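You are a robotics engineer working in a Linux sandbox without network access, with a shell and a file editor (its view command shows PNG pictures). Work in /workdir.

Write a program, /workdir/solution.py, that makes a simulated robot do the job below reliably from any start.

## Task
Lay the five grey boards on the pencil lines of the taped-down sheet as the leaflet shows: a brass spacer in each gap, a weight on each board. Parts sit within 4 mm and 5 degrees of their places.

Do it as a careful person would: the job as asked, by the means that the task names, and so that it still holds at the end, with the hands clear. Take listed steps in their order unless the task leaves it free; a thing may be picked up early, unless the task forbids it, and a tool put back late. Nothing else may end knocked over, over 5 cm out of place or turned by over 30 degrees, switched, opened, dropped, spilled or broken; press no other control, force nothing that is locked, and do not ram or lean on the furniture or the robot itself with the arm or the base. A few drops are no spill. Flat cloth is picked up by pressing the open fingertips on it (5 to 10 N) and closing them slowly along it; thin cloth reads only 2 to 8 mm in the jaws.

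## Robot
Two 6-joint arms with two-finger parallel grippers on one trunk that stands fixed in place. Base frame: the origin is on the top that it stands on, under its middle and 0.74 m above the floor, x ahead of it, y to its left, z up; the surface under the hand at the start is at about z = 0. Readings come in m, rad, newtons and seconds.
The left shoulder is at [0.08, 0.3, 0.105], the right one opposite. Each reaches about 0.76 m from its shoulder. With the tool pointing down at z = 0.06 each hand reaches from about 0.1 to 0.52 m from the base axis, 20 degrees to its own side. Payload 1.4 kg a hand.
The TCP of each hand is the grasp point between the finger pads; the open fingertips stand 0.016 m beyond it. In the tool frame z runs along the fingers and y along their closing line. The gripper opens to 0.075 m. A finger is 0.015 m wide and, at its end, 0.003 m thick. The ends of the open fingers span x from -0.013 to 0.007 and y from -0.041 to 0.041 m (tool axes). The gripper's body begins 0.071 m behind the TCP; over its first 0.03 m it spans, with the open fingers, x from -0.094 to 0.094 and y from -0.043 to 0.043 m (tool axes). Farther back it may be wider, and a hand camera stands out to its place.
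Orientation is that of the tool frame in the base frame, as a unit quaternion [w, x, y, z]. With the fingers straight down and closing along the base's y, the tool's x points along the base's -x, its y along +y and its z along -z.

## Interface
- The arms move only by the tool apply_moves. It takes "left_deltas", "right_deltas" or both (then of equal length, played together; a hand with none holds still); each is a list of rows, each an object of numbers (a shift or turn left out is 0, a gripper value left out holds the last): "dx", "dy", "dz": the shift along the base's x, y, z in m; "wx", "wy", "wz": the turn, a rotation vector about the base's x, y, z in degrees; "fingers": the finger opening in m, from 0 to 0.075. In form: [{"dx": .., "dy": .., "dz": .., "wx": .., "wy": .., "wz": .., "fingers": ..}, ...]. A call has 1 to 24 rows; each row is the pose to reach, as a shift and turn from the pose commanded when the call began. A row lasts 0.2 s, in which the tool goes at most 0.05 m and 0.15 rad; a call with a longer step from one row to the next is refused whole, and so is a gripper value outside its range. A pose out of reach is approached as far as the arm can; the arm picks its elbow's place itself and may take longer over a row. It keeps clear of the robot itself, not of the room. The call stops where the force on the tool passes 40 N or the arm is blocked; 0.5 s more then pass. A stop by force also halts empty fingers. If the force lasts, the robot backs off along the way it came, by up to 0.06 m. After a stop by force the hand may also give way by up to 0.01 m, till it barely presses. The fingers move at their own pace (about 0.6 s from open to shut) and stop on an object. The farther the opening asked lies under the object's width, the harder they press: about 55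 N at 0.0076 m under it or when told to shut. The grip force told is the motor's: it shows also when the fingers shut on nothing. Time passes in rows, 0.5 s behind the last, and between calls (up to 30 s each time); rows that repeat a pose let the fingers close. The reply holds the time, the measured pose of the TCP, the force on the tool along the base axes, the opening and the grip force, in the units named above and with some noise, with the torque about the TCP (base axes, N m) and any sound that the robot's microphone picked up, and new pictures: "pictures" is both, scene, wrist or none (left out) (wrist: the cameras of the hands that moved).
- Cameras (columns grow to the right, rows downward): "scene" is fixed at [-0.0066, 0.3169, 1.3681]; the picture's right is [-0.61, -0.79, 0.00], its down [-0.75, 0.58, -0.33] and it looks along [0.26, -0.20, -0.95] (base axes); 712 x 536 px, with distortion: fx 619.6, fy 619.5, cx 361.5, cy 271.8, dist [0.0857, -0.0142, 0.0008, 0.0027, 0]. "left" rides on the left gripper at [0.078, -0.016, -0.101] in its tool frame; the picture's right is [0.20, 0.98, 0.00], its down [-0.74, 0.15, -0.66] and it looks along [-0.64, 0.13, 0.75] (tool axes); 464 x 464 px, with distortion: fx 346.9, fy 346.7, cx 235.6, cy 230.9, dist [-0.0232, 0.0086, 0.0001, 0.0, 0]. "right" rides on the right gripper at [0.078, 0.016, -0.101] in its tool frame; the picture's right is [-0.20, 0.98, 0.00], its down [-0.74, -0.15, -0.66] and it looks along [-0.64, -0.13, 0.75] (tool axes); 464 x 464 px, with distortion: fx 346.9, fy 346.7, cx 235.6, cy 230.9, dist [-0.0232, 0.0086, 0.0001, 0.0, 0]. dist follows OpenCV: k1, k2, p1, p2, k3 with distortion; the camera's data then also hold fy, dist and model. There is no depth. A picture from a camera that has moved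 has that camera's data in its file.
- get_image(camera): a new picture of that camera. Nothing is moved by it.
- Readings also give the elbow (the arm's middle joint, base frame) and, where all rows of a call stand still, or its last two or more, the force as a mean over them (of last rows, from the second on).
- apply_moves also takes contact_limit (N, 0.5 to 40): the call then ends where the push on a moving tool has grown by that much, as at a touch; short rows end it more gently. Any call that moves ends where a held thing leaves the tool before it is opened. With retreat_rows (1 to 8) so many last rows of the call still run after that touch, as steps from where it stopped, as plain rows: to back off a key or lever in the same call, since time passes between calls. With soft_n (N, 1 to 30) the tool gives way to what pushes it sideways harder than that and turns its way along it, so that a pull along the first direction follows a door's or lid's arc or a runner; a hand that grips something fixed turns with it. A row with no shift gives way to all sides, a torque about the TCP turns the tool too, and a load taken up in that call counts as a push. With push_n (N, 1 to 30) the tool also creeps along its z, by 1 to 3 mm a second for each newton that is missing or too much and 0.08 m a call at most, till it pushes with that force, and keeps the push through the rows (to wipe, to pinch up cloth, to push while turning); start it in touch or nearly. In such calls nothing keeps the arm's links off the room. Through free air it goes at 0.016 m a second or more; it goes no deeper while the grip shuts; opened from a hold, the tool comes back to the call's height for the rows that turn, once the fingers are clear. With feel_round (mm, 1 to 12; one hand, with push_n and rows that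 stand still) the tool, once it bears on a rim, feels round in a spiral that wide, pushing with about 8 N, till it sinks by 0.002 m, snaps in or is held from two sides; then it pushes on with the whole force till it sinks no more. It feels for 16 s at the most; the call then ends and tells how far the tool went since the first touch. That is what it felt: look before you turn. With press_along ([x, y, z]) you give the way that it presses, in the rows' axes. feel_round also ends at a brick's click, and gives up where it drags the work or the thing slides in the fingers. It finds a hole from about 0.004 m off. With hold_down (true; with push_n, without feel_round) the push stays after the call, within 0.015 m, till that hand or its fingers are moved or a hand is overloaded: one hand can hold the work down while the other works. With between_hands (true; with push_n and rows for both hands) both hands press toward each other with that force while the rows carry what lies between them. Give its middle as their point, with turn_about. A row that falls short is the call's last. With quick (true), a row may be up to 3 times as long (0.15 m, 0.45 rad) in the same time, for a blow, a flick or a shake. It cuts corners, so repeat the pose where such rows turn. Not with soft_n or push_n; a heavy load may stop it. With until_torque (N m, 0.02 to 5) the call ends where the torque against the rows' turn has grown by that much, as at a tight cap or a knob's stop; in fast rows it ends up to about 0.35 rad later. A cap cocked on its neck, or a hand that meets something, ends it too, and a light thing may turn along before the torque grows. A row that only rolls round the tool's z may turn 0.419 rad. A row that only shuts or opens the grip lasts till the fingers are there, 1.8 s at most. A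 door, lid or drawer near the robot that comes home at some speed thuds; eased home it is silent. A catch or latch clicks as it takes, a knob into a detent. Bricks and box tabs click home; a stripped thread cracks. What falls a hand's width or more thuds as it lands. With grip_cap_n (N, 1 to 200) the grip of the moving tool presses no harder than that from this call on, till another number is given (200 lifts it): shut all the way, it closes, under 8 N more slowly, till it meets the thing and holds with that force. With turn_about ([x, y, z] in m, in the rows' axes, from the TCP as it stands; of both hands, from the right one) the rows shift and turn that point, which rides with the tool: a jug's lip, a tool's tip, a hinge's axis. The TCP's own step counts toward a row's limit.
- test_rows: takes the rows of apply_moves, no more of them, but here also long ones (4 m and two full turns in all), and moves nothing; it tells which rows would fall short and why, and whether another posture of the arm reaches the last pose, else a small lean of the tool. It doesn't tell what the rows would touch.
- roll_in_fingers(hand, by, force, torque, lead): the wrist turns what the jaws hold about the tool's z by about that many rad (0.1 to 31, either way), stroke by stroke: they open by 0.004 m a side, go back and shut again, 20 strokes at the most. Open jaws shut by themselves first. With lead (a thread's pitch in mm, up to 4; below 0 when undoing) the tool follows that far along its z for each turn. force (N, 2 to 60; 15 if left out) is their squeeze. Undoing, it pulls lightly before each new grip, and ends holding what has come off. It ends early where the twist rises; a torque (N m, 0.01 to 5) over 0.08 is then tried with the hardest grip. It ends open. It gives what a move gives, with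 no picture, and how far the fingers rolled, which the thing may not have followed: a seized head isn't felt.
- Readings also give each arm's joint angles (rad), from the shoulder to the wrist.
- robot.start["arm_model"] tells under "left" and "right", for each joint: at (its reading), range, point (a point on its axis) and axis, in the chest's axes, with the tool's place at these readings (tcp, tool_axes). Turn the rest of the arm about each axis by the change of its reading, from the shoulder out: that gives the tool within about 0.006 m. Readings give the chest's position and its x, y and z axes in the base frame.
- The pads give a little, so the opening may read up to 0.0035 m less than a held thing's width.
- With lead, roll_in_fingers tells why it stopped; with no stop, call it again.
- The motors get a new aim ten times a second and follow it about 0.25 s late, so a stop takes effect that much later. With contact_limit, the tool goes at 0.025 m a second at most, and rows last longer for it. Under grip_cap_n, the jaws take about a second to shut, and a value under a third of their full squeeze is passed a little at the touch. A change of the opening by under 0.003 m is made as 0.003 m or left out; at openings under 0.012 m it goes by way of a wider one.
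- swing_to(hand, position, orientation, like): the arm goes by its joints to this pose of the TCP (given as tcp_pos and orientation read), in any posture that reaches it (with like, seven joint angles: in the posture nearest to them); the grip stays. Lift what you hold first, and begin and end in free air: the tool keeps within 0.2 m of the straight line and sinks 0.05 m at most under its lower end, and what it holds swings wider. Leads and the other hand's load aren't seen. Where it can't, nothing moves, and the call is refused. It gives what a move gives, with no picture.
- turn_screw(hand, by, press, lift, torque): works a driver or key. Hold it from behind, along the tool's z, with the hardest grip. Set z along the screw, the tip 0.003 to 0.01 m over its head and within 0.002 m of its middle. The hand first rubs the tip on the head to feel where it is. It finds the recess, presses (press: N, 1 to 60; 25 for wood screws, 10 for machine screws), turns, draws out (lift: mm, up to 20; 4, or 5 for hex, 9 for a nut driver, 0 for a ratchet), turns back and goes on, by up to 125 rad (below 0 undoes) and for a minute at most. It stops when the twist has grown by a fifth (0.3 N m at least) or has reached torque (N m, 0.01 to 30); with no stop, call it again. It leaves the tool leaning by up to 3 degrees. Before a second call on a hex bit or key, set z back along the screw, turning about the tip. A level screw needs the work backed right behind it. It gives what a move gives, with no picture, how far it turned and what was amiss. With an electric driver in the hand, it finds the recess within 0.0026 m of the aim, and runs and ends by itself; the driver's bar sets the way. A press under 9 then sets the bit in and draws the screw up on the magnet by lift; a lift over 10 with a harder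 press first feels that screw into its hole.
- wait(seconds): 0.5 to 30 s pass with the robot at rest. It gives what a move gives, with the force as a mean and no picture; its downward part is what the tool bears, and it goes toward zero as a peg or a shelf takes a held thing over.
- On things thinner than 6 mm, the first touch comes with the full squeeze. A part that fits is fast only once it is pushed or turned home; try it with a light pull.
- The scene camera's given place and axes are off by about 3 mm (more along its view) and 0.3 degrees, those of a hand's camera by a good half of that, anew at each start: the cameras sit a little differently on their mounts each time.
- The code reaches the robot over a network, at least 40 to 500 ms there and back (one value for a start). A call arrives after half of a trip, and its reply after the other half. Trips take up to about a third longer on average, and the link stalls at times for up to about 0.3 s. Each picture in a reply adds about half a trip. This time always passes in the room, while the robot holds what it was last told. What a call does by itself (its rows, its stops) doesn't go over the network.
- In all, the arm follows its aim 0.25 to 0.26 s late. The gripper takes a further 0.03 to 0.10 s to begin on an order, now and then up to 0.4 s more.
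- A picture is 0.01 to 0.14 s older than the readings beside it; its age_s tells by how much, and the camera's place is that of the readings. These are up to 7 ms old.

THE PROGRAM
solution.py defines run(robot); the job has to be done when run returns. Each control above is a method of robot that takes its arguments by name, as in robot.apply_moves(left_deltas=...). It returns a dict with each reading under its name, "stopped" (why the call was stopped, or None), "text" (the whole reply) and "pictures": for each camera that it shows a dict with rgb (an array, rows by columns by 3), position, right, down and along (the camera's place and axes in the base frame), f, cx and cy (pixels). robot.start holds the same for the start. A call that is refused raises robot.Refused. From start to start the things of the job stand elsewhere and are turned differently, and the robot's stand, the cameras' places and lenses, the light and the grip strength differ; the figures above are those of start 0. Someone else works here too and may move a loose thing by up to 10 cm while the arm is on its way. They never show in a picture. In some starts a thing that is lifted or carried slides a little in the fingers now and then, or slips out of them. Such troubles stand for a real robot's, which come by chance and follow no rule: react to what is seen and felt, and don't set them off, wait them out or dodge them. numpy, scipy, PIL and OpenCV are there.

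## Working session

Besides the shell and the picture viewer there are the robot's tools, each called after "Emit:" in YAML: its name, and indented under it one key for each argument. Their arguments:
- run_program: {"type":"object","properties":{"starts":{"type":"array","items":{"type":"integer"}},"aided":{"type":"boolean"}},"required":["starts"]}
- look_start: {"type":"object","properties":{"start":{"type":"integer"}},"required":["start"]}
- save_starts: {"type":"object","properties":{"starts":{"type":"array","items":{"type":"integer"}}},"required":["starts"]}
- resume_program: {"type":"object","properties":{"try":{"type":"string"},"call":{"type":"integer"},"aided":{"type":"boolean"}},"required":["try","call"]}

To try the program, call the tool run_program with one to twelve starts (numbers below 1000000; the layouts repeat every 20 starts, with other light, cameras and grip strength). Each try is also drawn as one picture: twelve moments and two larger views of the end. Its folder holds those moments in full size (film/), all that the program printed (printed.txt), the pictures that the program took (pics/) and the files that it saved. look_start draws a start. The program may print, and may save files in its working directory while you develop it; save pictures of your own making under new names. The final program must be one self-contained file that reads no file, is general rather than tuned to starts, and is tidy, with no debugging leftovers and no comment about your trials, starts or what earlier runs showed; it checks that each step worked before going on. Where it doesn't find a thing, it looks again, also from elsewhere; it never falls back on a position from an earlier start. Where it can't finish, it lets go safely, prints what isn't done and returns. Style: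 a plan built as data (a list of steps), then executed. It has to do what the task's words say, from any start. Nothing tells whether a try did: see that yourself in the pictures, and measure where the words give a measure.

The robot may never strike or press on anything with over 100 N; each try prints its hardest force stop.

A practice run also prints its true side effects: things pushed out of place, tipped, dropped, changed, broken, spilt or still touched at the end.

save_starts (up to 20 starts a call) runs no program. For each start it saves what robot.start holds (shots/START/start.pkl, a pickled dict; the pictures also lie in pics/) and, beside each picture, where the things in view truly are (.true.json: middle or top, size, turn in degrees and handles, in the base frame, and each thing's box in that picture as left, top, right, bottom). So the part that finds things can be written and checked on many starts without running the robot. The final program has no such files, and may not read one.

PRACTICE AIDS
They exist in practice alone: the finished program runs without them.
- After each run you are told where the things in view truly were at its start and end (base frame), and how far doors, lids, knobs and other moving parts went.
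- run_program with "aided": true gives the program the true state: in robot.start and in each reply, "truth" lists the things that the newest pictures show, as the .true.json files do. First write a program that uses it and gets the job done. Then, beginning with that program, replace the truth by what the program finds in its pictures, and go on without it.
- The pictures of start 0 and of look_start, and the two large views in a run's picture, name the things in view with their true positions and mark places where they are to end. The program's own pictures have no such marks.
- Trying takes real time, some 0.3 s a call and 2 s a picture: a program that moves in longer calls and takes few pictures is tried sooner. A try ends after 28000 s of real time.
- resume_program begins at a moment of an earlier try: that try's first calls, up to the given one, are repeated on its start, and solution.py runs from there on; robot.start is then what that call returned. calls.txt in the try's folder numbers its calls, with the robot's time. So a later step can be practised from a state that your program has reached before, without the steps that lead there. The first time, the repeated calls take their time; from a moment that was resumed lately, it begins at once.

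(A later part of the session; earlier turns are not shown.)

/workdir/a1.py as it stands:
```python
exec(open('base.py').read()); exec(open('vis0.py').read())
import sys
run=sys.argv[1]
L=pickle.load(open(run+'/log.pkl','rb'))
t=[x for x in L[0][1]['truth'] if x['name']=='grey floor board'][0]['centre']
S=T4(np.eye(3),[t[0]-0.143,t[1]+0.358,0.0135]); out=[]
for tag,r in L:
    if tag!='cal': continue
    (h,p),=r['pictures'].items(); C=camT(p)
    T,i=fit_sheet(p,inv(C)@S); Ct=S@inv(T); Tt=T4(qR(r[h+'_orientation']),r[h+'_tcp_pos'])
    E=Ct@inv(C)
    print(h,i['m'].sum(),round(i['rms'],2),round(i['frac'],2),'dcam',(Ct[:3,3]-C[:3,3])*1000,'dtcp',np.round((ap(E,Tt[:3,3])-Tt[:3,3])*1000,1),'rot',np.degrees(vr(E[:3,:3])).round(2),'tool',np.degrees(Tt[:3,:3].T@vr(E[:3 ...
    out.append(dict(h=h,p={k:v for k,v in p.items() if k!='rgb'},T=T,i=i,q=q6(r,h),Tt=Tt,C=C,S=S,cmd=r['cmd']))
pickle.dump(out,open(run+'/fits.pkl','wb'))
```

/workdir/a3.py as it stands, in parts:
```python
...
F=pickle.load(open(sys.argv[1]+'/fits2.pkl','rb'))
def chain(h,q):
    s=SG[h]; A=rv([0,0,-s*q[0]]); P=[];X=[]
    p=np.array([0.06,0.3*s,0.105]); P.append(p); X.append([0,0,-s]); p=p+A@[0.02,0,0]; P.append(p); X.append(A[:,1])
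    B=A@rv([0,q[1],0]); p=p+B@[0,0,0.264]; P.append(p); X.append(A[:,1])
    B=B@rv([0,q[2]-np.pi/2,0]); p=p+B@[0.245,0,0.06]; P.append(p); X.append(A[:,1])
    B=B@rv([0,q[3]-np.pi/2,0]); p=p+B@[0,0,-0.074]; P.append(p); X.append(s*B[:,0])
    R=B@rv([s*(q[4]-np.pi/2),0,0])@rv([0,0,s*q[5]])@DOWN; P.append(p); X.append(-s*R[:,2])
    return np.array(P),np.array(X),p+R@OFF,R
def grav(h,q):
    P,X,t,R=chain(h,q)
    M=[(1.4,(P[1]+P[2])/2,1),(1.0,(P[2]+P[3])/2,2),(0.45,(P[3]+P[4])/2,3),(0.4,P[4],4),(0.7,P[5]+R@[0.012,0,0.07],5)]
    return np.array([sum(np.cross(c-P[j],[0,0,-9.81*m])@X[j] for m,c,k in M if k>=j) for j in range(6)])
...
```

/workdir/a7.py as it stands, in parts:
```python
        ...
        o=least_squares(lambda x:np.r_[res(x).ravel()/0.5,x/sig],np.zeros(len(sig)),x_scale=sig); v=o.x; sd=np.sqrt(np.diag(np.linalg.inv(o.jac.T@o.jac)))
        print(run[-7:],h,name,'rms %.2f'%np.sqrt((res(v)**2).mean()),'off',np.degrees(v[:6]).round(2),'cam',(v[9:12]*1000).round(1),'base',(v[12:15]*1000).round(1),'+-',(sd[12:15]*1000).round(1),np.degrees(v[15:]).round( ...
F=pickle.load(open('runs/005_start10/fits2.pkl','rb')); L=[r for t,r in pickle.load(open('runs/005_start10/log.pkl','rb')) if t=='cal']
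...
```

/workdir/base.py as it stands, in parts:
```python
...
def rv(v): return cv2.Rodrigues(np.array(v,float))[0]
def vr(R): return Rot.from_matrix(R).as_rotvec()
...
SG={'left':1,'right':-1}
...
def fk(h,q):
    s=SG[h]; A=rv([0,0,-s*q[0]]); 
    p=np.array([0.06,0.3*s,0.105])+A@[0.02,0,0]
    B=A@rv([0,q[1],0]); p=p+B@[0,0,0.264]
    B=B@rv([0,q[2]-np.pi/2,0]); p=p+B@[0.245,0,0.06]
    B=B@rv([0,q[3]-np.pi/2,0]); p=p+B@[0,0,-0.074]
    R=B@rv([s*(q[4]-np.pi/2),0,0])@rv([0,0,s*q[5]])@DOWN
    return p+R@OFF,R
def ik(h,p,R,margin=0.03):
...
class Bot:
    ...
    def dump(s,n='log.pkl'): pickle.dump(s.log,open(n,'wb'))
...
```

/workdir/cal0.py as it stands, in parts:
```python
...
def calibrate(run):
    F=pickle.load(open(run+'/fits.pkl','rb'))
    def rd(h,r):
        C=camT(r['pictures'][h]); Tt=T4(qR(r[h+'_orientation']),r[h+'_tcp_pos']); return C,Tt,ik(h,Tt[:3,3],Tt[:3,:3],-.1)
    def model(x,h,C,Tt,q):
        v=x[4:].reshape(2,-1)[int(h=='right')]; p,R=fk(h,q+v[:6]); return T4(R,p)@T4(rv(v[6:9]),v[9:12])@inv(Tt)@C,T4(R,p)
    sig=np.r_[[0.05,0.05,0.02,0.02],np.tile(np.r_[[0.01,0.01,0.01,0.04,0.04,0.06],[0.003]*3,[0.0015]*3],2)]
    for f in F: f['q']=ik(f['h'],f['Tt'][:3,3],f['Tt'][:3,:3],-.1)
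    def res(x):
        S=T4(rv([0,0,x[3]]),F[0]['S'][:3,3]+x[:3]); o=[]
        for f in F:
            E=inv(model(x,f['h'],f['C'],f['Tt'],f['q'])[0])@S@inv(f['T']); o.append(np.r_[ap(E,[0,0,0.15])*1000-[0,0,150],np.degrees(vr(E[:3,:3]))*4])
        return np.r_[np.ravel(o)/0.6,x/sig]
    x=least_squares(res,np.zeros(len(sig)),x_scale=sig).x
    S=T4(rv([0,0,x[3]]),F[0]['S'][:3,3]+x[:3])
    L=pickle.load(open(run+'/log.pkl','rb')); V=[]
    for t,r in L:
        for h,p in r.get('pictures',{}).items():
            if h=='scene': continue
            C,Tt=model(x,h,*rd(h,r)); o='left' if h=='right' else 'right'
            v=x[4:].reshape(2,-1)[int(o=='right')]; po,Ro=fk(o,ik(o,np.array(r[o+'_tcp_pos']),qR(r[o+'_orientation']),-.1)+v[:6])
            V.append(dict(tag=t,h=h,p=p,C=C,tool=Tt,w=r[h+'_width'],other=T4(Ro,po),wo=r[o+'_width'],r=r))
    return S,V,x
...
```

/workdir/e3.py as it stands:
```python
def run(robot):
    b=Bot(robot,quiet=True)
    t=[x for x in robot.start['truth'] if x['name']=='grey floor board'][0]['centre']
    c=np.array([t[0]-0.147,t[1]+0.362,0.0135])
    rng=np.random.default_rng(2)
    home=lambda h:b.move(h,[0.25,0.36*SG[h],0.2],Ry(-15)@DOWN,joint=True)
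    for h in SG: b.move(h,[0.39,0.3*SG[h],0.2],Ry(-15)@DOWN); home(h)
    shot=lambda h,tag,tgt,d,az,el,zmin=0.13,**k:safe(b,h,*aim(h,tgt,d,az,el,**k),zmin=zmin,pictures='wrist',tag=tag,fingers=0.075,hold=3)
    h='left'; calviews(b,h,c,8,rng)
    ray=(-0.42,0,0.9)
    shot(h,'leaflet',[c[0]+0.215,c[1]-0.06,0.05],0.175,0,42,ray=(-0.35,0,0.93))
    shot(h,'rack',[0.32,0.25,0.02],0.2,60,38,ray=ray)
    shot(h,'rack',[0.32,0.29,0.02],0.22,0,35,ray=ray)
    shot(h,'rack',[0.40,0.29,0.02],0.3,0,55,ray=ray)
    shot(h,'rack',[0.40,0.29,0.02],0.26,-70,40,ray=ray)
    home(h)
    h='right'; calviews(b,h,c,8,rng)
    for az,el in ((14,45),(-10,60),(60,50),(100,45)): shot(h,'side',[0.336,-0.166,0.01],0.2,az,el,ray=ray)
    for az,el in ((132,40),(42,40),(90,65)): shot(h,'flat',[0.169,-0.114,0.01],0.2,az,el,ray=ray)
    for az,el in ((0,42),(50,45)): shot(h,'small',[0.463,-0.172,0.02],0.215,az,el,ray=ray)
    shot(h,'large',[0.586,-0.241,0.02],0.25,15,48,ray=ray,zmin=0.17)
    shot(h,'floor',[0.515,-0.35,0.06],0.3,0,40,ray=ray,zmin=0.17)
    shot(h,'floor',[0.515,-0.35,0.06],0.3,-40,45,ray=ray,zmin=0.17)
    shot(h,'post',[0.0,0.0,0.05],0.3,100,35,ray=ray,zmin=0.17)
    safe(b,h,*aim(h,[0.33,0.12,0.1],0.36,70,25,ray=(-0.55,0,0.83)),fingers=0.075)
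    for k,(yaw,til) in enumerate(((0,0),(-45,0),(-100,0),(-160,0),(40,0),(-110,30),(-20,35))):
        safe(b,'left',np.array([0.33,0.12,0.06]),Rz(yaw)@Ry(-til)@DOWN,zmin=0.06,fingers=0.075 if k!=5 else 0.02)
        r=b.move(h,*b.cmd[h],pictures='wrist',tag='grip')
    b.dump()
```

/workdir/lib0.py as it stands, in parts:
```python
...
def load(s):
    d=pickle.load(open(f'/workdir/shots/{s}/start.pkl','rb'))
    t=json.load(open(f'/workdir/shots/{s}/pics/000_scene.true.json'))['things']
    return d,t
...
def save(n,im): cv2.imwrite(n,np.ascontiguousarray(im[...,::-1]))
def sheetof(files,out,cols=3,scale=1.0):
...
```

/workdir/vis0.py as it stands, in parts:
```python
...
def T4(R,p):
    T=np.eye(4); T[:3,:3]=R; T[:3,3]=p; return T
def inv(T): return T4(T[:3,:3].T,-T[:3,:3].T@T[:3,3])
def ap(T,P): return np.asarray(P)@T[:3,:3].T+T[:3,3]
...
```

Emit:
run_program:
  starts: [9,7,24]
  aided: true

```text
start 9: the program ran to its end; ended at 316 s after 106 calls; force stops 0; side effects: none; picture: runs/006_start9/film.png
truly, at the start (base frame, m): grey floor board middle [0.515, -0.3, 0.061], turned 0.0 degrees; long wall board middle [0.471, 0.385, 0.021], turned -90.0 degrees; long wall board middle [0.465, 0.306, 0.021], turned -85.0 degrees; short wall board middle [0.318, 0.394, 0.021], turned -83.0 degrees; short wall board middle [0.327, 0.309, 0.021], turned -90.0 degrees; brass spacer middle [0.583, -0.193, 0.012], turned -108.0 degrees; brass spacer middle [0.661, -0.183, 0.012], turned 162.0 degrees; brass spacer middle [0.206, -0.272, 0.012], turned 49.0 degrees; brass spacer middle [0.349, -0.358, 0.017], turned -162.0 degrees; large iron weight middle [0.403, -0.184, 0.022], turned 11.0 degrees; small iron weight middle [0.375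, -0.121, 0.022], turned 153.0 degrees; small iron weight middle [0.148, -0.132, 0.022], turned 82.0 degrees; small iron weight middle [0.453, -0.257, 0.022], turned -52.0 degrees; six-sided bottom board middle [0.33, -0.475, 0.059], turned -180.0 degrees; pressing pad middle [0.465, -0.475, 0.015], turned -90.0 degrees; leaflet middle [0.644, 0.09, 0.133], turned -90.0 degrees
truly, at the end (base frame, m): grey floor board middle [0.515, -0.3, 0.061], turned 0.0 degrees; long wall board middle [0.471, 0.385, 0.021], turned -90.0 degrees; long wall board middle [0.465, 0.306, 0.021], turned -85.0 degrees; short wall board middle [0.318, 0.394, 0.021], turned -83.0 degrees; short wall board middle [0.327, 0.309, 0.021], turned -90.0 degrees; brass spacer middle [0.583, -0.193, 0.012], turned -108.0 degrees; brass spacer middle [0.661, -0.183, 0.012], turned 162.0 degrees; brass spacer middle [0.206, -0.272, 0.012], turned 49.0 degrees; brass spacer middle [0.349, -0.358, 0.017], turned -162.0 degrees; large iron weight middle [0.403, -0.184, 0.022], turned 11.0 degrees; small iron weight middle [0.375, -0.121, 0.022], turned 153.0 degrees; small iron weight middle [0.148, -0.132, 0.022], turned 82.0 degrees; small iron weight middle [0.453, -0.257, 0.022], turned -52.0 degrees; small iron weight middle [0.13, -0.348, 0.022], turned 21.0 degrees; six-sided bottom board middle [0.33, -0.475, 0.059], turned -180.0 degrees; leaflet middle [0.644, 0.09, 0.133], turned -90.0 degrees
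left 30
unreach [0.5797 0.0064 0.118 ]
right 30
unreach [ 0.343  -0.0043  0.2239]

start 7: the program ran to its end; ended at 277 s after 82 calls; force stops 0; side effects: none; picture: runs/006_start7/film.png
truly, at the start (base frame, m): grey floor board middle [0.465, -0.15, 0.061], turned 0.0 degrees; long wall board middle [0.429, 0.533, 0.021], turned -86.0 degrees; long wall board middle [0.419, 0.451, 0.021], turned -96.0 degrees; short wall board middle [0.279, 0.535, 0.021], turned -84.0 degrees; short wall board middle [0.272, 0.45, 0.021], turned -87.0 degrees; brass spacer middle [0.171, 0.037, 0.012], turned -100.0 degrees; brass spacer middle [0.152, -0.081, 0.012], turned 55.0 degrees; brass spacer middle [0.317, -0.087, 0.012], turned -180.0 degrees; brass spacer middle [0.549, -0.101, 0.012], turned -123.0 degrees; large iron weight middle [0.438, -0.038, 0.022], turned -102.0 degrees; small iron weight middle [0.372, -0.147, 0.022], turned -1.0 degrees; small iron weight middle [0.357, -0.086, 0.022], turned -133.0 degrees; small iron weight middle [0.35, 0.018, 0.022], turned 8.0 degrees; small iron weight middle [0.29, -0.219, 0.022], turned 168.0 degrees; pressing pad middle [0.415, -0.325, 0.015], turned -90.0 degrees; six-sided bottom board middle [0.28, -0.325, 0.059], turned -180.0 degrees
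truly, at the end (base frame, m): grey floor board middle [0.465, -0.15, 0.061], turned 0.0 degrees; long wall board middle [0.429, 0.533, 0.021], turned -86.0 degrees; long wall board middle [0.419, 0.451, 0.021], turned -96.0 degrees; short wall board middle [0.279, 0.535, 0.021], turned -84.0 degrees; short wall board middle [0.272, 0.45, 0.021], turned -87.0 degrees; brass spacer middle [0.171, 0.037, 0.012], turned -100.0 degrees; brass spacer middle [0.152, -0.081, 0.012], turned 55.0 degrees; brass spacer middle [0.317, -0.087, 0.012], turned -180.0 degrees; brass spacer middle [0.549, -0.101, 0.012], turned -123.0 degrees; large iron weight middle [0.438, -0.038, 0.022], turned -102.0 degrees; small iron weight middle [0.372, -0.147, 0.022], turned -1.0 degrees; small iron weight middle [0.357, -0.086, 0.022], turned -133.0 degrees; small iron weight middle [0.35, 0.018, 0.022], turned 8.0 degrees; small iron weight middle [0.29, -0.219, 0.022], turned 168.0 degrees; small wall board middle [0.26, -0.465, 0.029], turned -90.0 degrees; small wall board middle [0.296, -0.465, 0.029], turned -90.0 degrees
left 30
right 30
unreach [np.float64(0.2720000000000001), np.float64(0.208), 0.2]

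start 24: the program ran to its end; ended at 258 s after 77 calls; force stops 0; side effects: none; picture: runs/006_start24/film.png
truly, at the start (base frame, m): grey floor board middle [0.465, -0.35, 0.061], turned 0.0 degrees; long wall board middle [0.419, 0.344, 0.021], turned -92.0 degrees; long wall board middle [0.422, 0.25, 0.021], turned -92.0 degrees; short wall board middle [0.279, 0.346, 0.021], turned -87.0 degrees; short wall board middle [0.279, 0.243, 0.021], turned -88.0 degrees; brass spacer middle [0.425, -0.226, 0.012], turned 3.0 degrees; brass spacer middle [0.522, -0.235, 0.012], turned 149.0 degrees; brass spacer middle [0.539, -0.342, 0.012], turned 83.0 degrees; brass spacer middle [0.399, -0.409, 0.012], turned -1.0 degrees; large iron weight middle [0.367, -0.282, 0.022], turned 84.0 degrees; small iron weight middle [0.621, -0.322, 0.022], turned -77.0 degrees; small iron weight middle [0.623, -0.231, 0.022], turned 63.0 degrees; small iron weight middle [0.158, -0.375, 0.022], turned 100.0 degrees; pressing pad middle [0.415, -0.525, 0.015], turned -90.0 degrees; six-sided bottom board middle [0.28, -0.525, 0.059], turned -180.0 degrees; leaflet middle [0.594, 0.04, 0.133], turned -90.0 degrees
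truly, at the end (base frame, m): grey floor board middle [0.465, -0.35, 0.061], turned 0.0 degrees; long wall board middle [0.419, 0.344, 0.021], turned -92.0 degrees; long wall board middle [0.422, 0.25, 0.021], turned -92.0 degrees; short wall board middle [0.279, 0.346, 0.021], turned -87.0 degrees; short wall board middle [0.279, 0.243, 0.021], turned -88.0 degrees; brass spacer middle [0.425, -0.226, 0.012], turned 3.0 degrees; brass spacer middle [0.522, -0.235, 0.012], turned 149.0 degrees; brass spacer middle [0.539, -0.342, 0.012], turned 83.0 degrees; brass spacer middle [0.399, -0.409, 0.012], turned -1.0 degrees; large iron weight middle [0.367, -0.282, 0.022], turned 84.0 degrees; small iron weight middle [0.154, -0.211, 0.022], turned 126.0 degrees; small iron weight middle [0.621, -0.322, 0.022], turned -77.0 degrees; small iron weight middle [0.623, -0.231, 0.022], turned 63.0 degrees; small iron weight middle [0.158, -0.375, 0.022], turned 100.0 degrees; six-sided bottom board middle [0.28, -0.525, 0.059], turned -180.0 degrees; small wall board middle [0.26, -0.665, 0.029], turned -90.0 degrees
left 30
unreach [ 0.5297 -0.0436  0.118 ]
right 30
```

```bash
cd /workdir; ls runs; sed -i 's/t\[0\]-0.147,t\[1\]+0.362,0.0135/t[0]-0.143,t[1]+0.358,0.0135/' a1.py; for s in 9 7 24; do python3 a1.py runs/006_start$s | awk '{printf "%s:%s:%s:%s ", substr($1,1,1),$2,$3,$4}'; echo; done; python3 -c "
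from lib0 import *
ims=[]
for s in (9,7):
  L=pickle.load(open(f'runs/006_start{s}/log.pkl','rb'))
  ims+=[list(r['pictures'].values())[0]['rgb'] for t,r in L if t not in('','cal')]
ims=[(255*(i/255.)**0.6).astype(np.uint8) for i in ims]
sheetof(ims,'v/s.png',3,1.1)
"
```

```text
002_start1
003_start0
004_start0
005_start10
006_start24
006_start7
006_start9
l:355:0.09:0.84 l:370:0.09:0.84 l:476:0.1:0.87 l:435:0.11:1.0 l:502:0.11:1.0 l:501:0.08:1.0 l:405:0.11:1.0 l:459:0.07:0.87 l:406:0.11:1.0 l:362:0.1:1.0 l:332:0.11:0.99 l:481:0.08:1.0 l:297:0.09:0.7 l:387:0.08:0.72 l:361:0.1:1.0 l:484:0.08:1.0 l:460:0.08:0.8 l:317:0.1:1.0 l:448:0.07:0.78 l:503:0.08:1.0 l:583:0.07:1.0 l:320:0.07:1.0 l:464:0.08:0.97 l:510:0.08:1.0 l:256:0.1:0.76 l:458:0.09:1.0 l:434:0.08:0.74 l:482:0.08:1.0 l:354:0.09:1.0 l:526:0.09:1.0 r:400:0.11:0.8 r:422:0.1:1.0 r:467:0.1:1.0 r:357:0.09:1.0 r:451:0.09:0.9 r:464:0.11:1.0 r:369:0.09:0.83 r:468:0.08:1.0 r:396:0.1:0.92 r:472:0.12:0.92 r:462:0.11:0.87 r:409:0.09:0.95 r:507:0.08:0.93 r:469:0.08:1.0 r:441:0.09:1.0 r:378:0.09:1.0 r:504:0.1:0.91 r:269:0.1:0.76 r:491:0.09:0.85 r:426:0.09:1.0 r:384:0.08:1.0 r:477:0.1:1.0 r:316:0.31:0.59 r:427:0.09:0.83 r:337:0.35:0.62 r:426:0.13:0.77 r:425:0.08:0.86 r:486:0.1:0.96 r:438:0.12:0.73 r:504:0.12:1.0 
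l:358:0.06:1.0 l:475:0.12:1.0 l:362:0.09:1.0 l:502:0.27:0.94 l:445:0.1:1.0 l:417:0.08:1.0 l:272:0.08:1.0 l:455:0.11:1.0 l:531:0.11:1.0 l:373:0.08:1.0 l:368:0.1:1.0 l:550:0.08:1.0 l:429:0.09:0.88 l:432:0.09:1.0 l:472:0.09:0.86 l:513:0.11:0.9 l:386:0.1:1.0 l:333:0.11:1.0 l:440:0.09:1.0 l:376:0.1:1.0 l:369:0.11:1.0 l:454:0.08:1.0 l:343:0.1:1.0 l:508:0.09:0.93 l:413:0.09:0.85 l:309:0.11:1.0 l:415:0.11:0.99 l:398:0.1:1.0 l:351:0.09:1.0 l:256:0.06:0.81 r:489:0.11:0.85 r:403:0.1:0.82 r:453:0.1:0.84 r:445:0.09:1.0 r:373:0.1:0.99 r:495:0.1:1.0 r:382:0.26:0.63 r:499:0.15:0.93 r:475:0.12:0.99 r:194:0.11:0.73 r:301:0.14:0.75 r:383:0.12:1.0 r:383:0.1:0.82 r:480:0.09:1.0 r:356:0.11:1.0 r:387:0.09:1.0 r:291:0.18:0.54 r:422:0.1:0.87 r:411:0.13:0.87 r:367:0.14:1.0 r:511:0.11:0.85 r:470:0.12:0.98 r:417:0.11:0.78 r:473:0.09:1.0 r:516:0.14:0.97 r:421:0.1:0.98 r:459:0.12:0.85 r:390:0.13:0.97 r:383:0.32:0.64 r:415:0.1:1.0 
l:485:0.06:0.85 l:397:0.12:1.0 l:441:0.09:0.86 l:474:0.08:1.0 l:445:0.11:0.82 l:295:0.08:1.0 l:475:0.09:0.85 l:405:0.09:1.0 l:237:0.09:0.73 l:448:0.08:0.84 l:422:0.08:0.83 l:359:0.08:0.81 l:499:0.07:0.89 l:280:0.1:1.0 l:513:0.13:0.85 l:457:0.11:1.0 l:421:0.08:0.71 l:390:0.1:0.92 l:524:0.12:1.0 l:356:0.07:0.98 l:435:0.38:0.73 l:435:0.1:1.0 l:522:0.11:0.99 l:464:0.14:1.0 l:512:0.08:0.88 l:303:0.1:1.0 l:490:0.08:0.96 l:538:0.11:0.99 l:338:0.1:1.0 l:392:0.07:0.99 r:423:0.12:0.7 r:487:0.13:0.83 r:468:0.08:1.0 r:391:0.09:1.0 r:415:0.09:1.0 r:505:0.12:1.0 r:561:0.09:1.0 r:416:0.11:1.0 r:451:0.11:1.0 r:365:0.08:1.0 r:421:0.37:0.7 r:391:0.13:1.0 r:414:0.12:0.98 r:520:0.09:1.0 r:388:0.12:0.73 r:443:0.08:1.0 r:440:0.12:1.0 r:290:0.1:1.0 r:467:0.1:0.86 r:297:0.11:1.0 r:497:0.09:0.87 r:465:0.08:0.99 r:462:0.13:0.86 r:472:0.09:0.85 r:385:0.09:0.81 r:467:0.13:1.0 r:500:0.09:0.86 r:304:0.09:1.0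 r:409:0.09:1.0 r:505:0.13:0.91 
```

View /workdir/v/s.png

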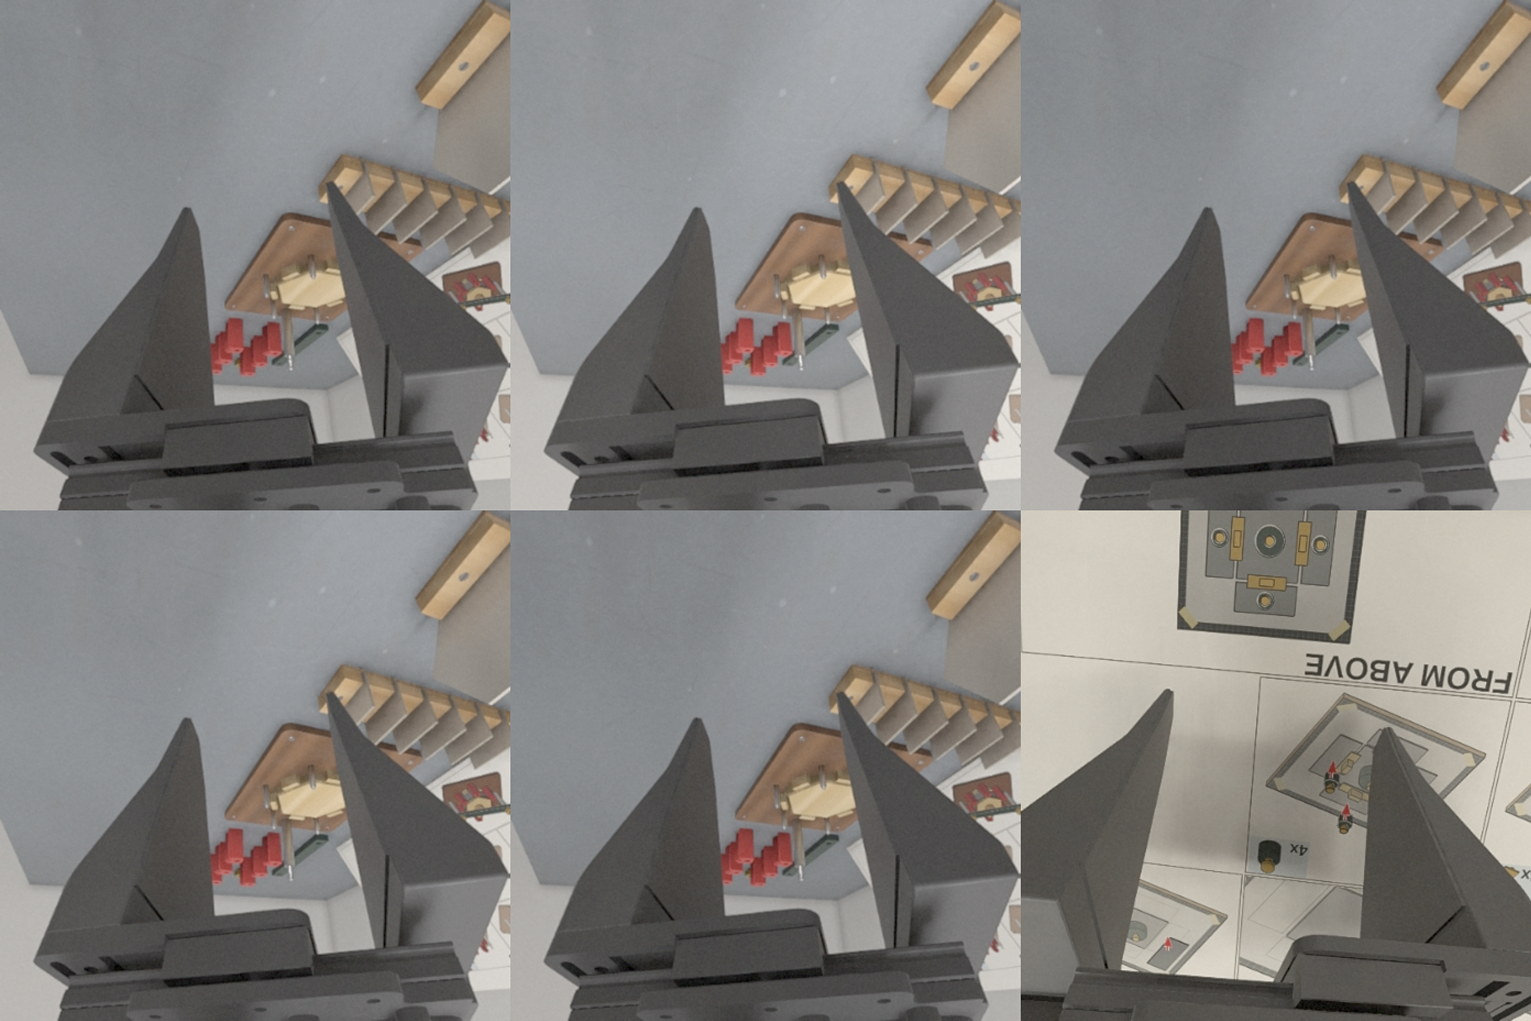

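```bash
cd /workdir; cat > a8.py <<'E'
exec(open('cal0.py').read()); from lib0 import sheetof,save
L=pickle.load(open('runs/006_start7/log.pkl','rb')); r=[r for t,r in L if t=='leaflet'][0]; p=r['pictures']['left']
# rectify with the four spacer handles / mat corners
im=cv2.resize(p['rgb'][0:130,130:330],None,fx=7,fy=7,interpolation=cv2.INTER_LANCZOS4); im=(255*(im/255.)**0.7).astype(np.uint8); save('v/s.png',im)
E
python3 a8.py
cat > a9.py <<'E'
exec(open('cal0.py').read())
src=open('a3.py').read(); exec(src[src.index('def chain'):src.index('for f in F:')])
sets=[]
for run in ('006_start9','006_start7','006_start24','004_start0'):
    F0=pickle.load(open(f'runs/{run}/fits.pkl','rb')); L=pickle.load(open(f'runs/{run}/log.pkl','rb'))
    for h in SG:
        F=[f for f in F0 if f['h']==h and f['i']['rms']<(0.16 if '006' in run else 1)]
        if '004' in run: F=[f for f in pickle.load(open(f'runs/{run}/fits2.pkl','rb')) if f['h']==h]
        for f in F:
            f['q']=ik(h,f['Tt'][:3,3],f['Tt'][:3,:3],-.1); f['tau']=grav(h,f['q']); f['dq']=ik(h,*f['cmd'])-f['q']
            f['S']=T4(np.eye(3),[round((f['S'][0,3]-.372)/.05)*.05+.372,round((f['S'][1,3]-.008)/.05)*.05+.008,0.0135])
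        sets.append((run,h,F))
pickle.dump(sets,open('v/sets.pkl','wb'))
blocks=dict(off=(6,0.05),camr=(3,0.003),camt=(3,0.002),base=(3,0.02),tilt=(2,0.01),flex=(6,0.005),bl=(6,0.005),dir=(6,0.003),toolr=(3,0.02),scale=(6,0.01))
def res(v,h,F):
    o=[]
    for f in F:
        dq=v['off']+v['flex']*f['tau']+v['bl']*np.tanh(f['tau']/0.05)+v['dir']*np.tanh(f['dq']/0.001)+v['scale']*(f['q']-[0.5,0.5,1.5,1,1.57,0])
        p,R=fk(h,f['q']+dq); B=np.array([0.06,0.3*SG[h],0]); Q=rv(np.r_[v['tilt'],0])
        C=T4(Q@R,Q@(p-B)+B+v['base'])@T4(rv(v['camr']+v['toolr']*[1,1,0]),v['camt'])@inv(f['Tt'])@f['C']
        E=inv(C)@f['S']@inv(f['T']); o.append(np.r_[ap(E,[0,0,0.15])*1000-[0,0,150],np.degrees(vr(E[:3,:3]))*4])
    return np.array(o)
def unpack(x,use):
    v={};i=0
    for k,(n,s) in blocks.items():
        if k in use: v[k]=x[i:i+n]*s; i+=n
        else: v[k]=np.zeros(n)
    return v
B=['off','camr','camt','base']
for extra in ([],['tilt'],['flex'],['bl'],['dir'],['toolr'],['scale'],['tilt','flex','bl','dir']):
    use=B+extra; n=sum(blocks[k][0] for k in use); print(extra)
    for run,h,F in sets[:6]:
        o=least_squares(lambda x:np.r_[res(unpack(x,use),h,F).ravel()/0.5,x],np.zeros(n),max_nfev=8); v=unpack(o.x,use)
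        print('  ',run[4:],h[0],'rms %.2f'%np.sqrt((res(v,h,F)**2).mean()),' '.join(k+str((v[k]*(1000 if k in('base','camt') else 57.3)).round(2)) for k in (['off','base']+extra if len(extra)!=1 else extra)).replace('  ',' '))
E
time python3 a9.py
```

```text
[]
   start9 l rms 0.69 off[ 0.1 -0.16 -0.04 -1.02 0.53 1.56] base[-8.42 -1.13 0.14]
   start9 r rms 0.60 off[ 0.2 -0.03 -0.1 -0.58 1.15 -1.92] base[-7.7  0.5 -0.12]
   start7 l rms 0.71 off[-0.17 -0.44 0.03 -2.16 -0.57 -0.54] base[-12.62 -0.95  1.36]
   start7 r rms 0.95 off[-0.48 0.56 0.47 1.52 0.54 0.41] base[-1.87 -1.06 2.65]
   start24 l rms 0.72 off[ 0.4 -0.01 -0.33 -2.87 2.38 1.57] base[-17.64 -1.91  1.06]
   start24 r rms 1.00 off[-0.79 0.03 0.61 1.26 -0.38 -0.57] base[ 1.25 -0.47 0.42]
['tilt']
   start9 l rms 0.67 tilt[ 0.21 -0.15]
   start9 r rms 0.51 tilt[-0.42 -0.1 ]
   start7 l rms 0.61 tilt[ 0.09 -0.47]
   start7 r rms 0.51 tilt[-0.88 -0.88]
   start24 l rms 0.68 tilt[ 0.14 -0.37]
   start24 r rms 0.51 tilt[-0.36 -1.07]
['flex']
   start9 l rms 0.55 flex[ 0.  0.05 0.24 -0.02 0.09 -0.05]
   start9 r rms 0.55 flex[-0.  0.04 0.02 0.19 0.4 -0.02]
   start7 l rms 0.55 flex[ 0.  0.07 0.25 -0.07 -0.77 0.05]
   start7 r rms 0.91 flex[-0.  0.05 -0.04 0.42 0.29 -0.27]
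   start24 l rms 0.58 flex[-0.  0.06 0.29 0.08 -0.11 0.18]
   start24 r rms 0.90 flex[ 0.  0.05 0.15 0.37 -0.55 -0.33]
['bl']
   start9 l rms 0.60 bl[ 0.  0.22 0.  0.  -0.01 0. ]
   start9 r rms 0.58 bl[-0.  0.21 -0.  -0.06 0.08 0.01]
   start7 l rms 0.49 bl[-0.  0.3  0.  0.07 -0.17 0.04]
   start7 r rms 0.94 bl[-0.  0.01 0.01 0.01 0.07 -0.06]
   start24 l rms 0.55 bl[ 0.  0.35 -0.  0.06 -0.02 0.07]
   start24 r rms 0.96 bl[-0.  0.14 0.01 0.08 -0.12 -0.11]
['dir']
   start9 l rms 0.64 dir[-0.08 0.09 0.01 -0.01 -0.  -0.05]
   start9 r rms 0.54 dir[-0.08 0.01 -0.01 -0.03 -0.02 -0.05]
   start7 l rms 0.62 dir[-0.05 -0.01 -0.07 -0.11 0.08 -0.05]
   start7 r rms 0.87 dir[-0.12 0.02 -0.05 -0.06 -0.03 0.02]
   start24 l rms 0.65 dir[-0.05 0.11 -0.02 -0.07 0.02 -0.02]
   start24 r rms 0.94 dir[-0.08 0.03 0.02 -0.05 0.11 -0.02]
['toolr']
   start9 l rms 0.69 toolr[-0.1 -0.07 0. ]
   start9 r rms 0.60 toolr[-0.24 -0.18 0. ]
   start7 l rms 0.71 toolr[-0.23 0.08 0. ]
   start7 r rms 0.95 toolr[ 0.03 -0.13 0. ]
   start24 l rms 0.72 toolr[-0.08 -0.06 0. ]
   start24 r rms 1.00 toolr[ 0.02 -0.23 0. ]
['scale']
   start9 l rms 0.57 scale[ 0.02 0.39 0.05 -0.37 -0.03 -0.01]
   start9 r rms 0.53 scale[-0.2  0.19 -0.03 -0.22 -0.26 0.01]
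   start7 l rms 0.57 scale[-0.  0.32 -0.11 -0.3  0.46 0.02]
   start7 r rms 0.87 scale[-0.41 0.2  0.02 -0.31 -0.22 0.09]
   start24 l rms 0.60 scale[-0.07 0.35 0.01 -0.45 0.03 -0.02]
   start24 r rms 0.89 scale[ 0.01 0.24 0.09 -0.48 0.37 0.04]
['tilt', 'flex', 'bl', 'dir']
   start9 l rms 0.47 off[ 0.18 -0.44 -0.68 -1.09 0.38 1.77] base[-5.87 -0.73 0.67] tilt[ 0.08 -0.39] flex[ 0.  0.04 0.18 0.04 0.27 -0. ] bl[-0.  0.1 -0.01 0.04 0.04 0.04] dir[-0.06 0.  0.  -0.  0.01 -0.03]
   start9 r rms 0.33 off[ 0.31 -0.41 -0.15 -0.7  0.93 -1.63] base[-4.96 -0.26 0.66] tilt[-0.1 -0.44] flex[ 0.  0.04 0.07 0.22 0.04 -0. ] bl[ 0.  0.01 -0.  -0.03 0.17 -0. ] dir[-0.09 -0.01 -0.  -0.01 0.02 -0.06]
   start7 l rms 0.33 off[-0.06 -0.47 -0.16 -2.44 -0.64 -0.4 ] base[-9.73 -0.9  2. ] tilt[-0.06 -0.65] flex[ 0.  0.06 0.13 0.23 0.11 -0.01] bl[-0.  0.26 -0.  0.04 0.04 0.08] dir[-0.07 -0.01 -0.02 -0.03 -0.02 -0.03]
   start7 r rms 0.32 off[-0.07 0.11 0.36 1.45 -0.24 1.31] base[ 5.94 -4.1  0.48] tilt[-0.36 -1.14] flex[ 0.  0.04 0.03 0.36 0.13 -0. ] bl[-0.  0.  0.  0.01 0.13 -0. ] dir[-0.11 -0.02 -0.02 -0.02 -0.02 -0.02]
   start24 l rms 0.40 off[ 0.66 -0.39 -0.07 -3.18 2.32 1.91] base[-14.03 -2.07  2.45] tilt[-0.18 -0.63] flex[-0.  0.05 0.07 0.22 0.13 0.01] bl[ 0.  0.27 -0.  0.05 0.11 0.11] dir[-0.04 0.01 -0.01 -0.01 -0.01 -0.05]
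   start24 r rms 0.34 off[-0.36 0.3 -0.54 1.34 -0.89 0.18] base[ 7.36 -2.89 -0.75] tilt[-0.11 -1.27] flex[-0.  0.04 0.21 0.11 0.13 0.01] bl[-0.  0.02 -0.01 0.08 0.14 0.02] dir[-0.06 -0.03 -0.04 -0.03 0.04 -0.02]
real	0m51.843s
user	0m51.626s
sys	0m0.222s
```

View /workdir/v/s.png

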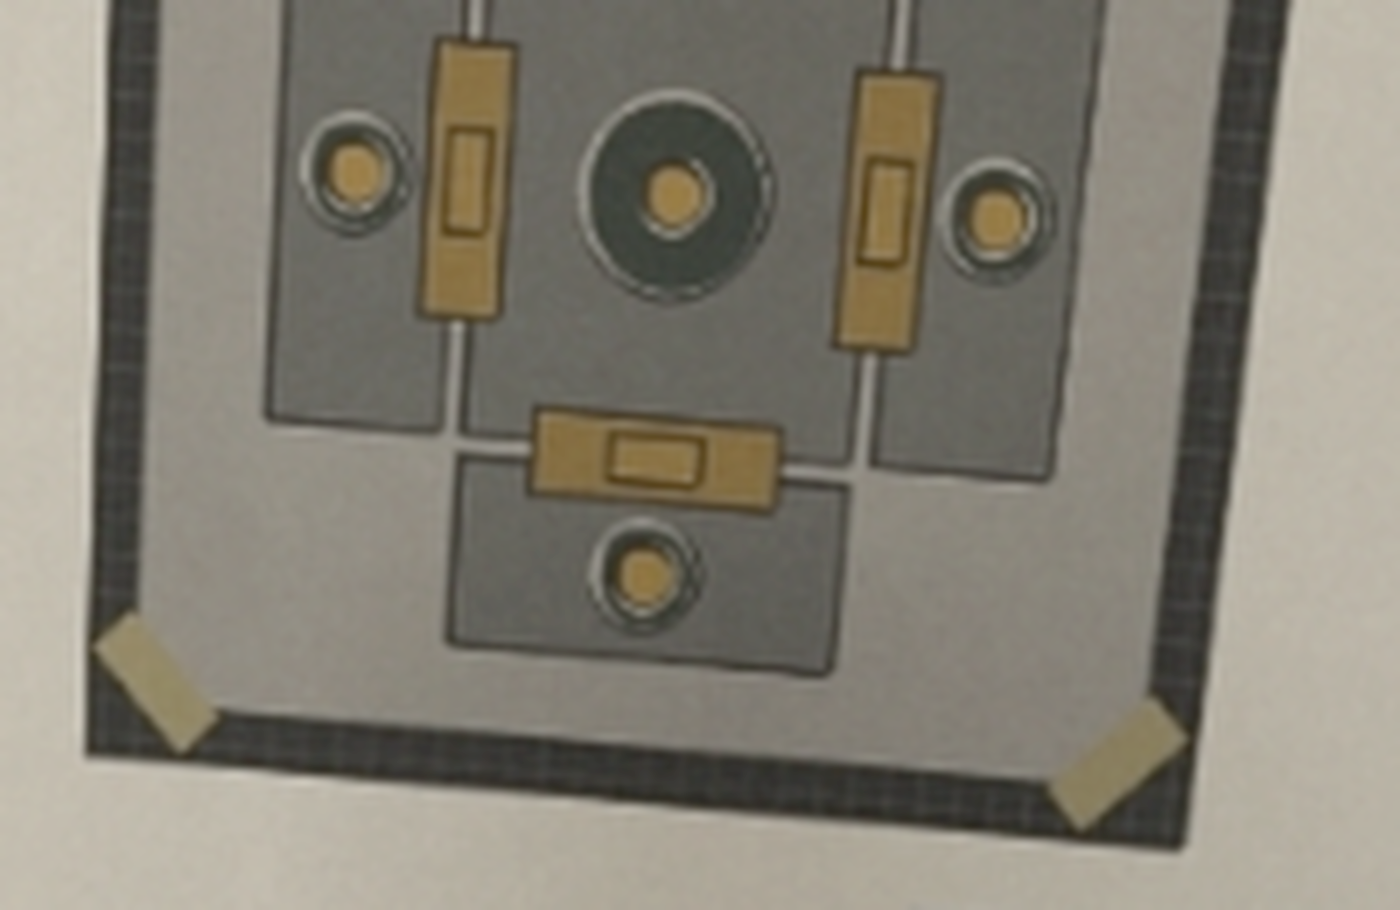

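```bash
cd /workdir; cat > a10.py <<'E'
exec(open('cal0.py').read()); from lib0 import sheetof,save
L=pickle.load(open('runs/006_start9/log.pkl','rb'))
out=[]
for w in (0.075,0.025):
    ims=[r['pictures']['left']['rgb'] for t,r in L if t=='cal' and 'left' in r['pictures'] and abs(r['left_width']-w)<0.002]
    print([r['left_width'] for t,r in L if t=='cal' and 'left' in r['pictures'] and abs(r['left_width']-w)<0.002])
    m=np.mean(ims,0); m=(255*np.clip(m/200,0,1)**0.6).astype(np.uint8)
    m=cv2.resize(m[140:],None,fx=2,fy=2,interpolation=cv2.INTER_CUBIC)
    for x in range(0,464,20):
        for y in range(140,464,20):
            cv2.circle(m,(2*x,2*(y-140)),1,(255,0,0),-1)
            if y==140 and x%40==0: cv2.putText(m,str(x),(2*x,12),0,0.4,(255,0,0))
            if x==0 and y%40==20: cv2.putText(m,str(y),(2,2*(y-140)+4),0,0.4,(255,0,0))
    out.append(m)
save('v/s.png',np.vstack(out))
E
python3 a10.py
```

```text
[0.0751, 0.0749, 0.0749, 0.0751, 0.0749, 0.0751, 0.0749, 0.0745]
[0.025, 0.0248, 0.0248, 0.025, 0.0248, 0.025, 0.0248]
```

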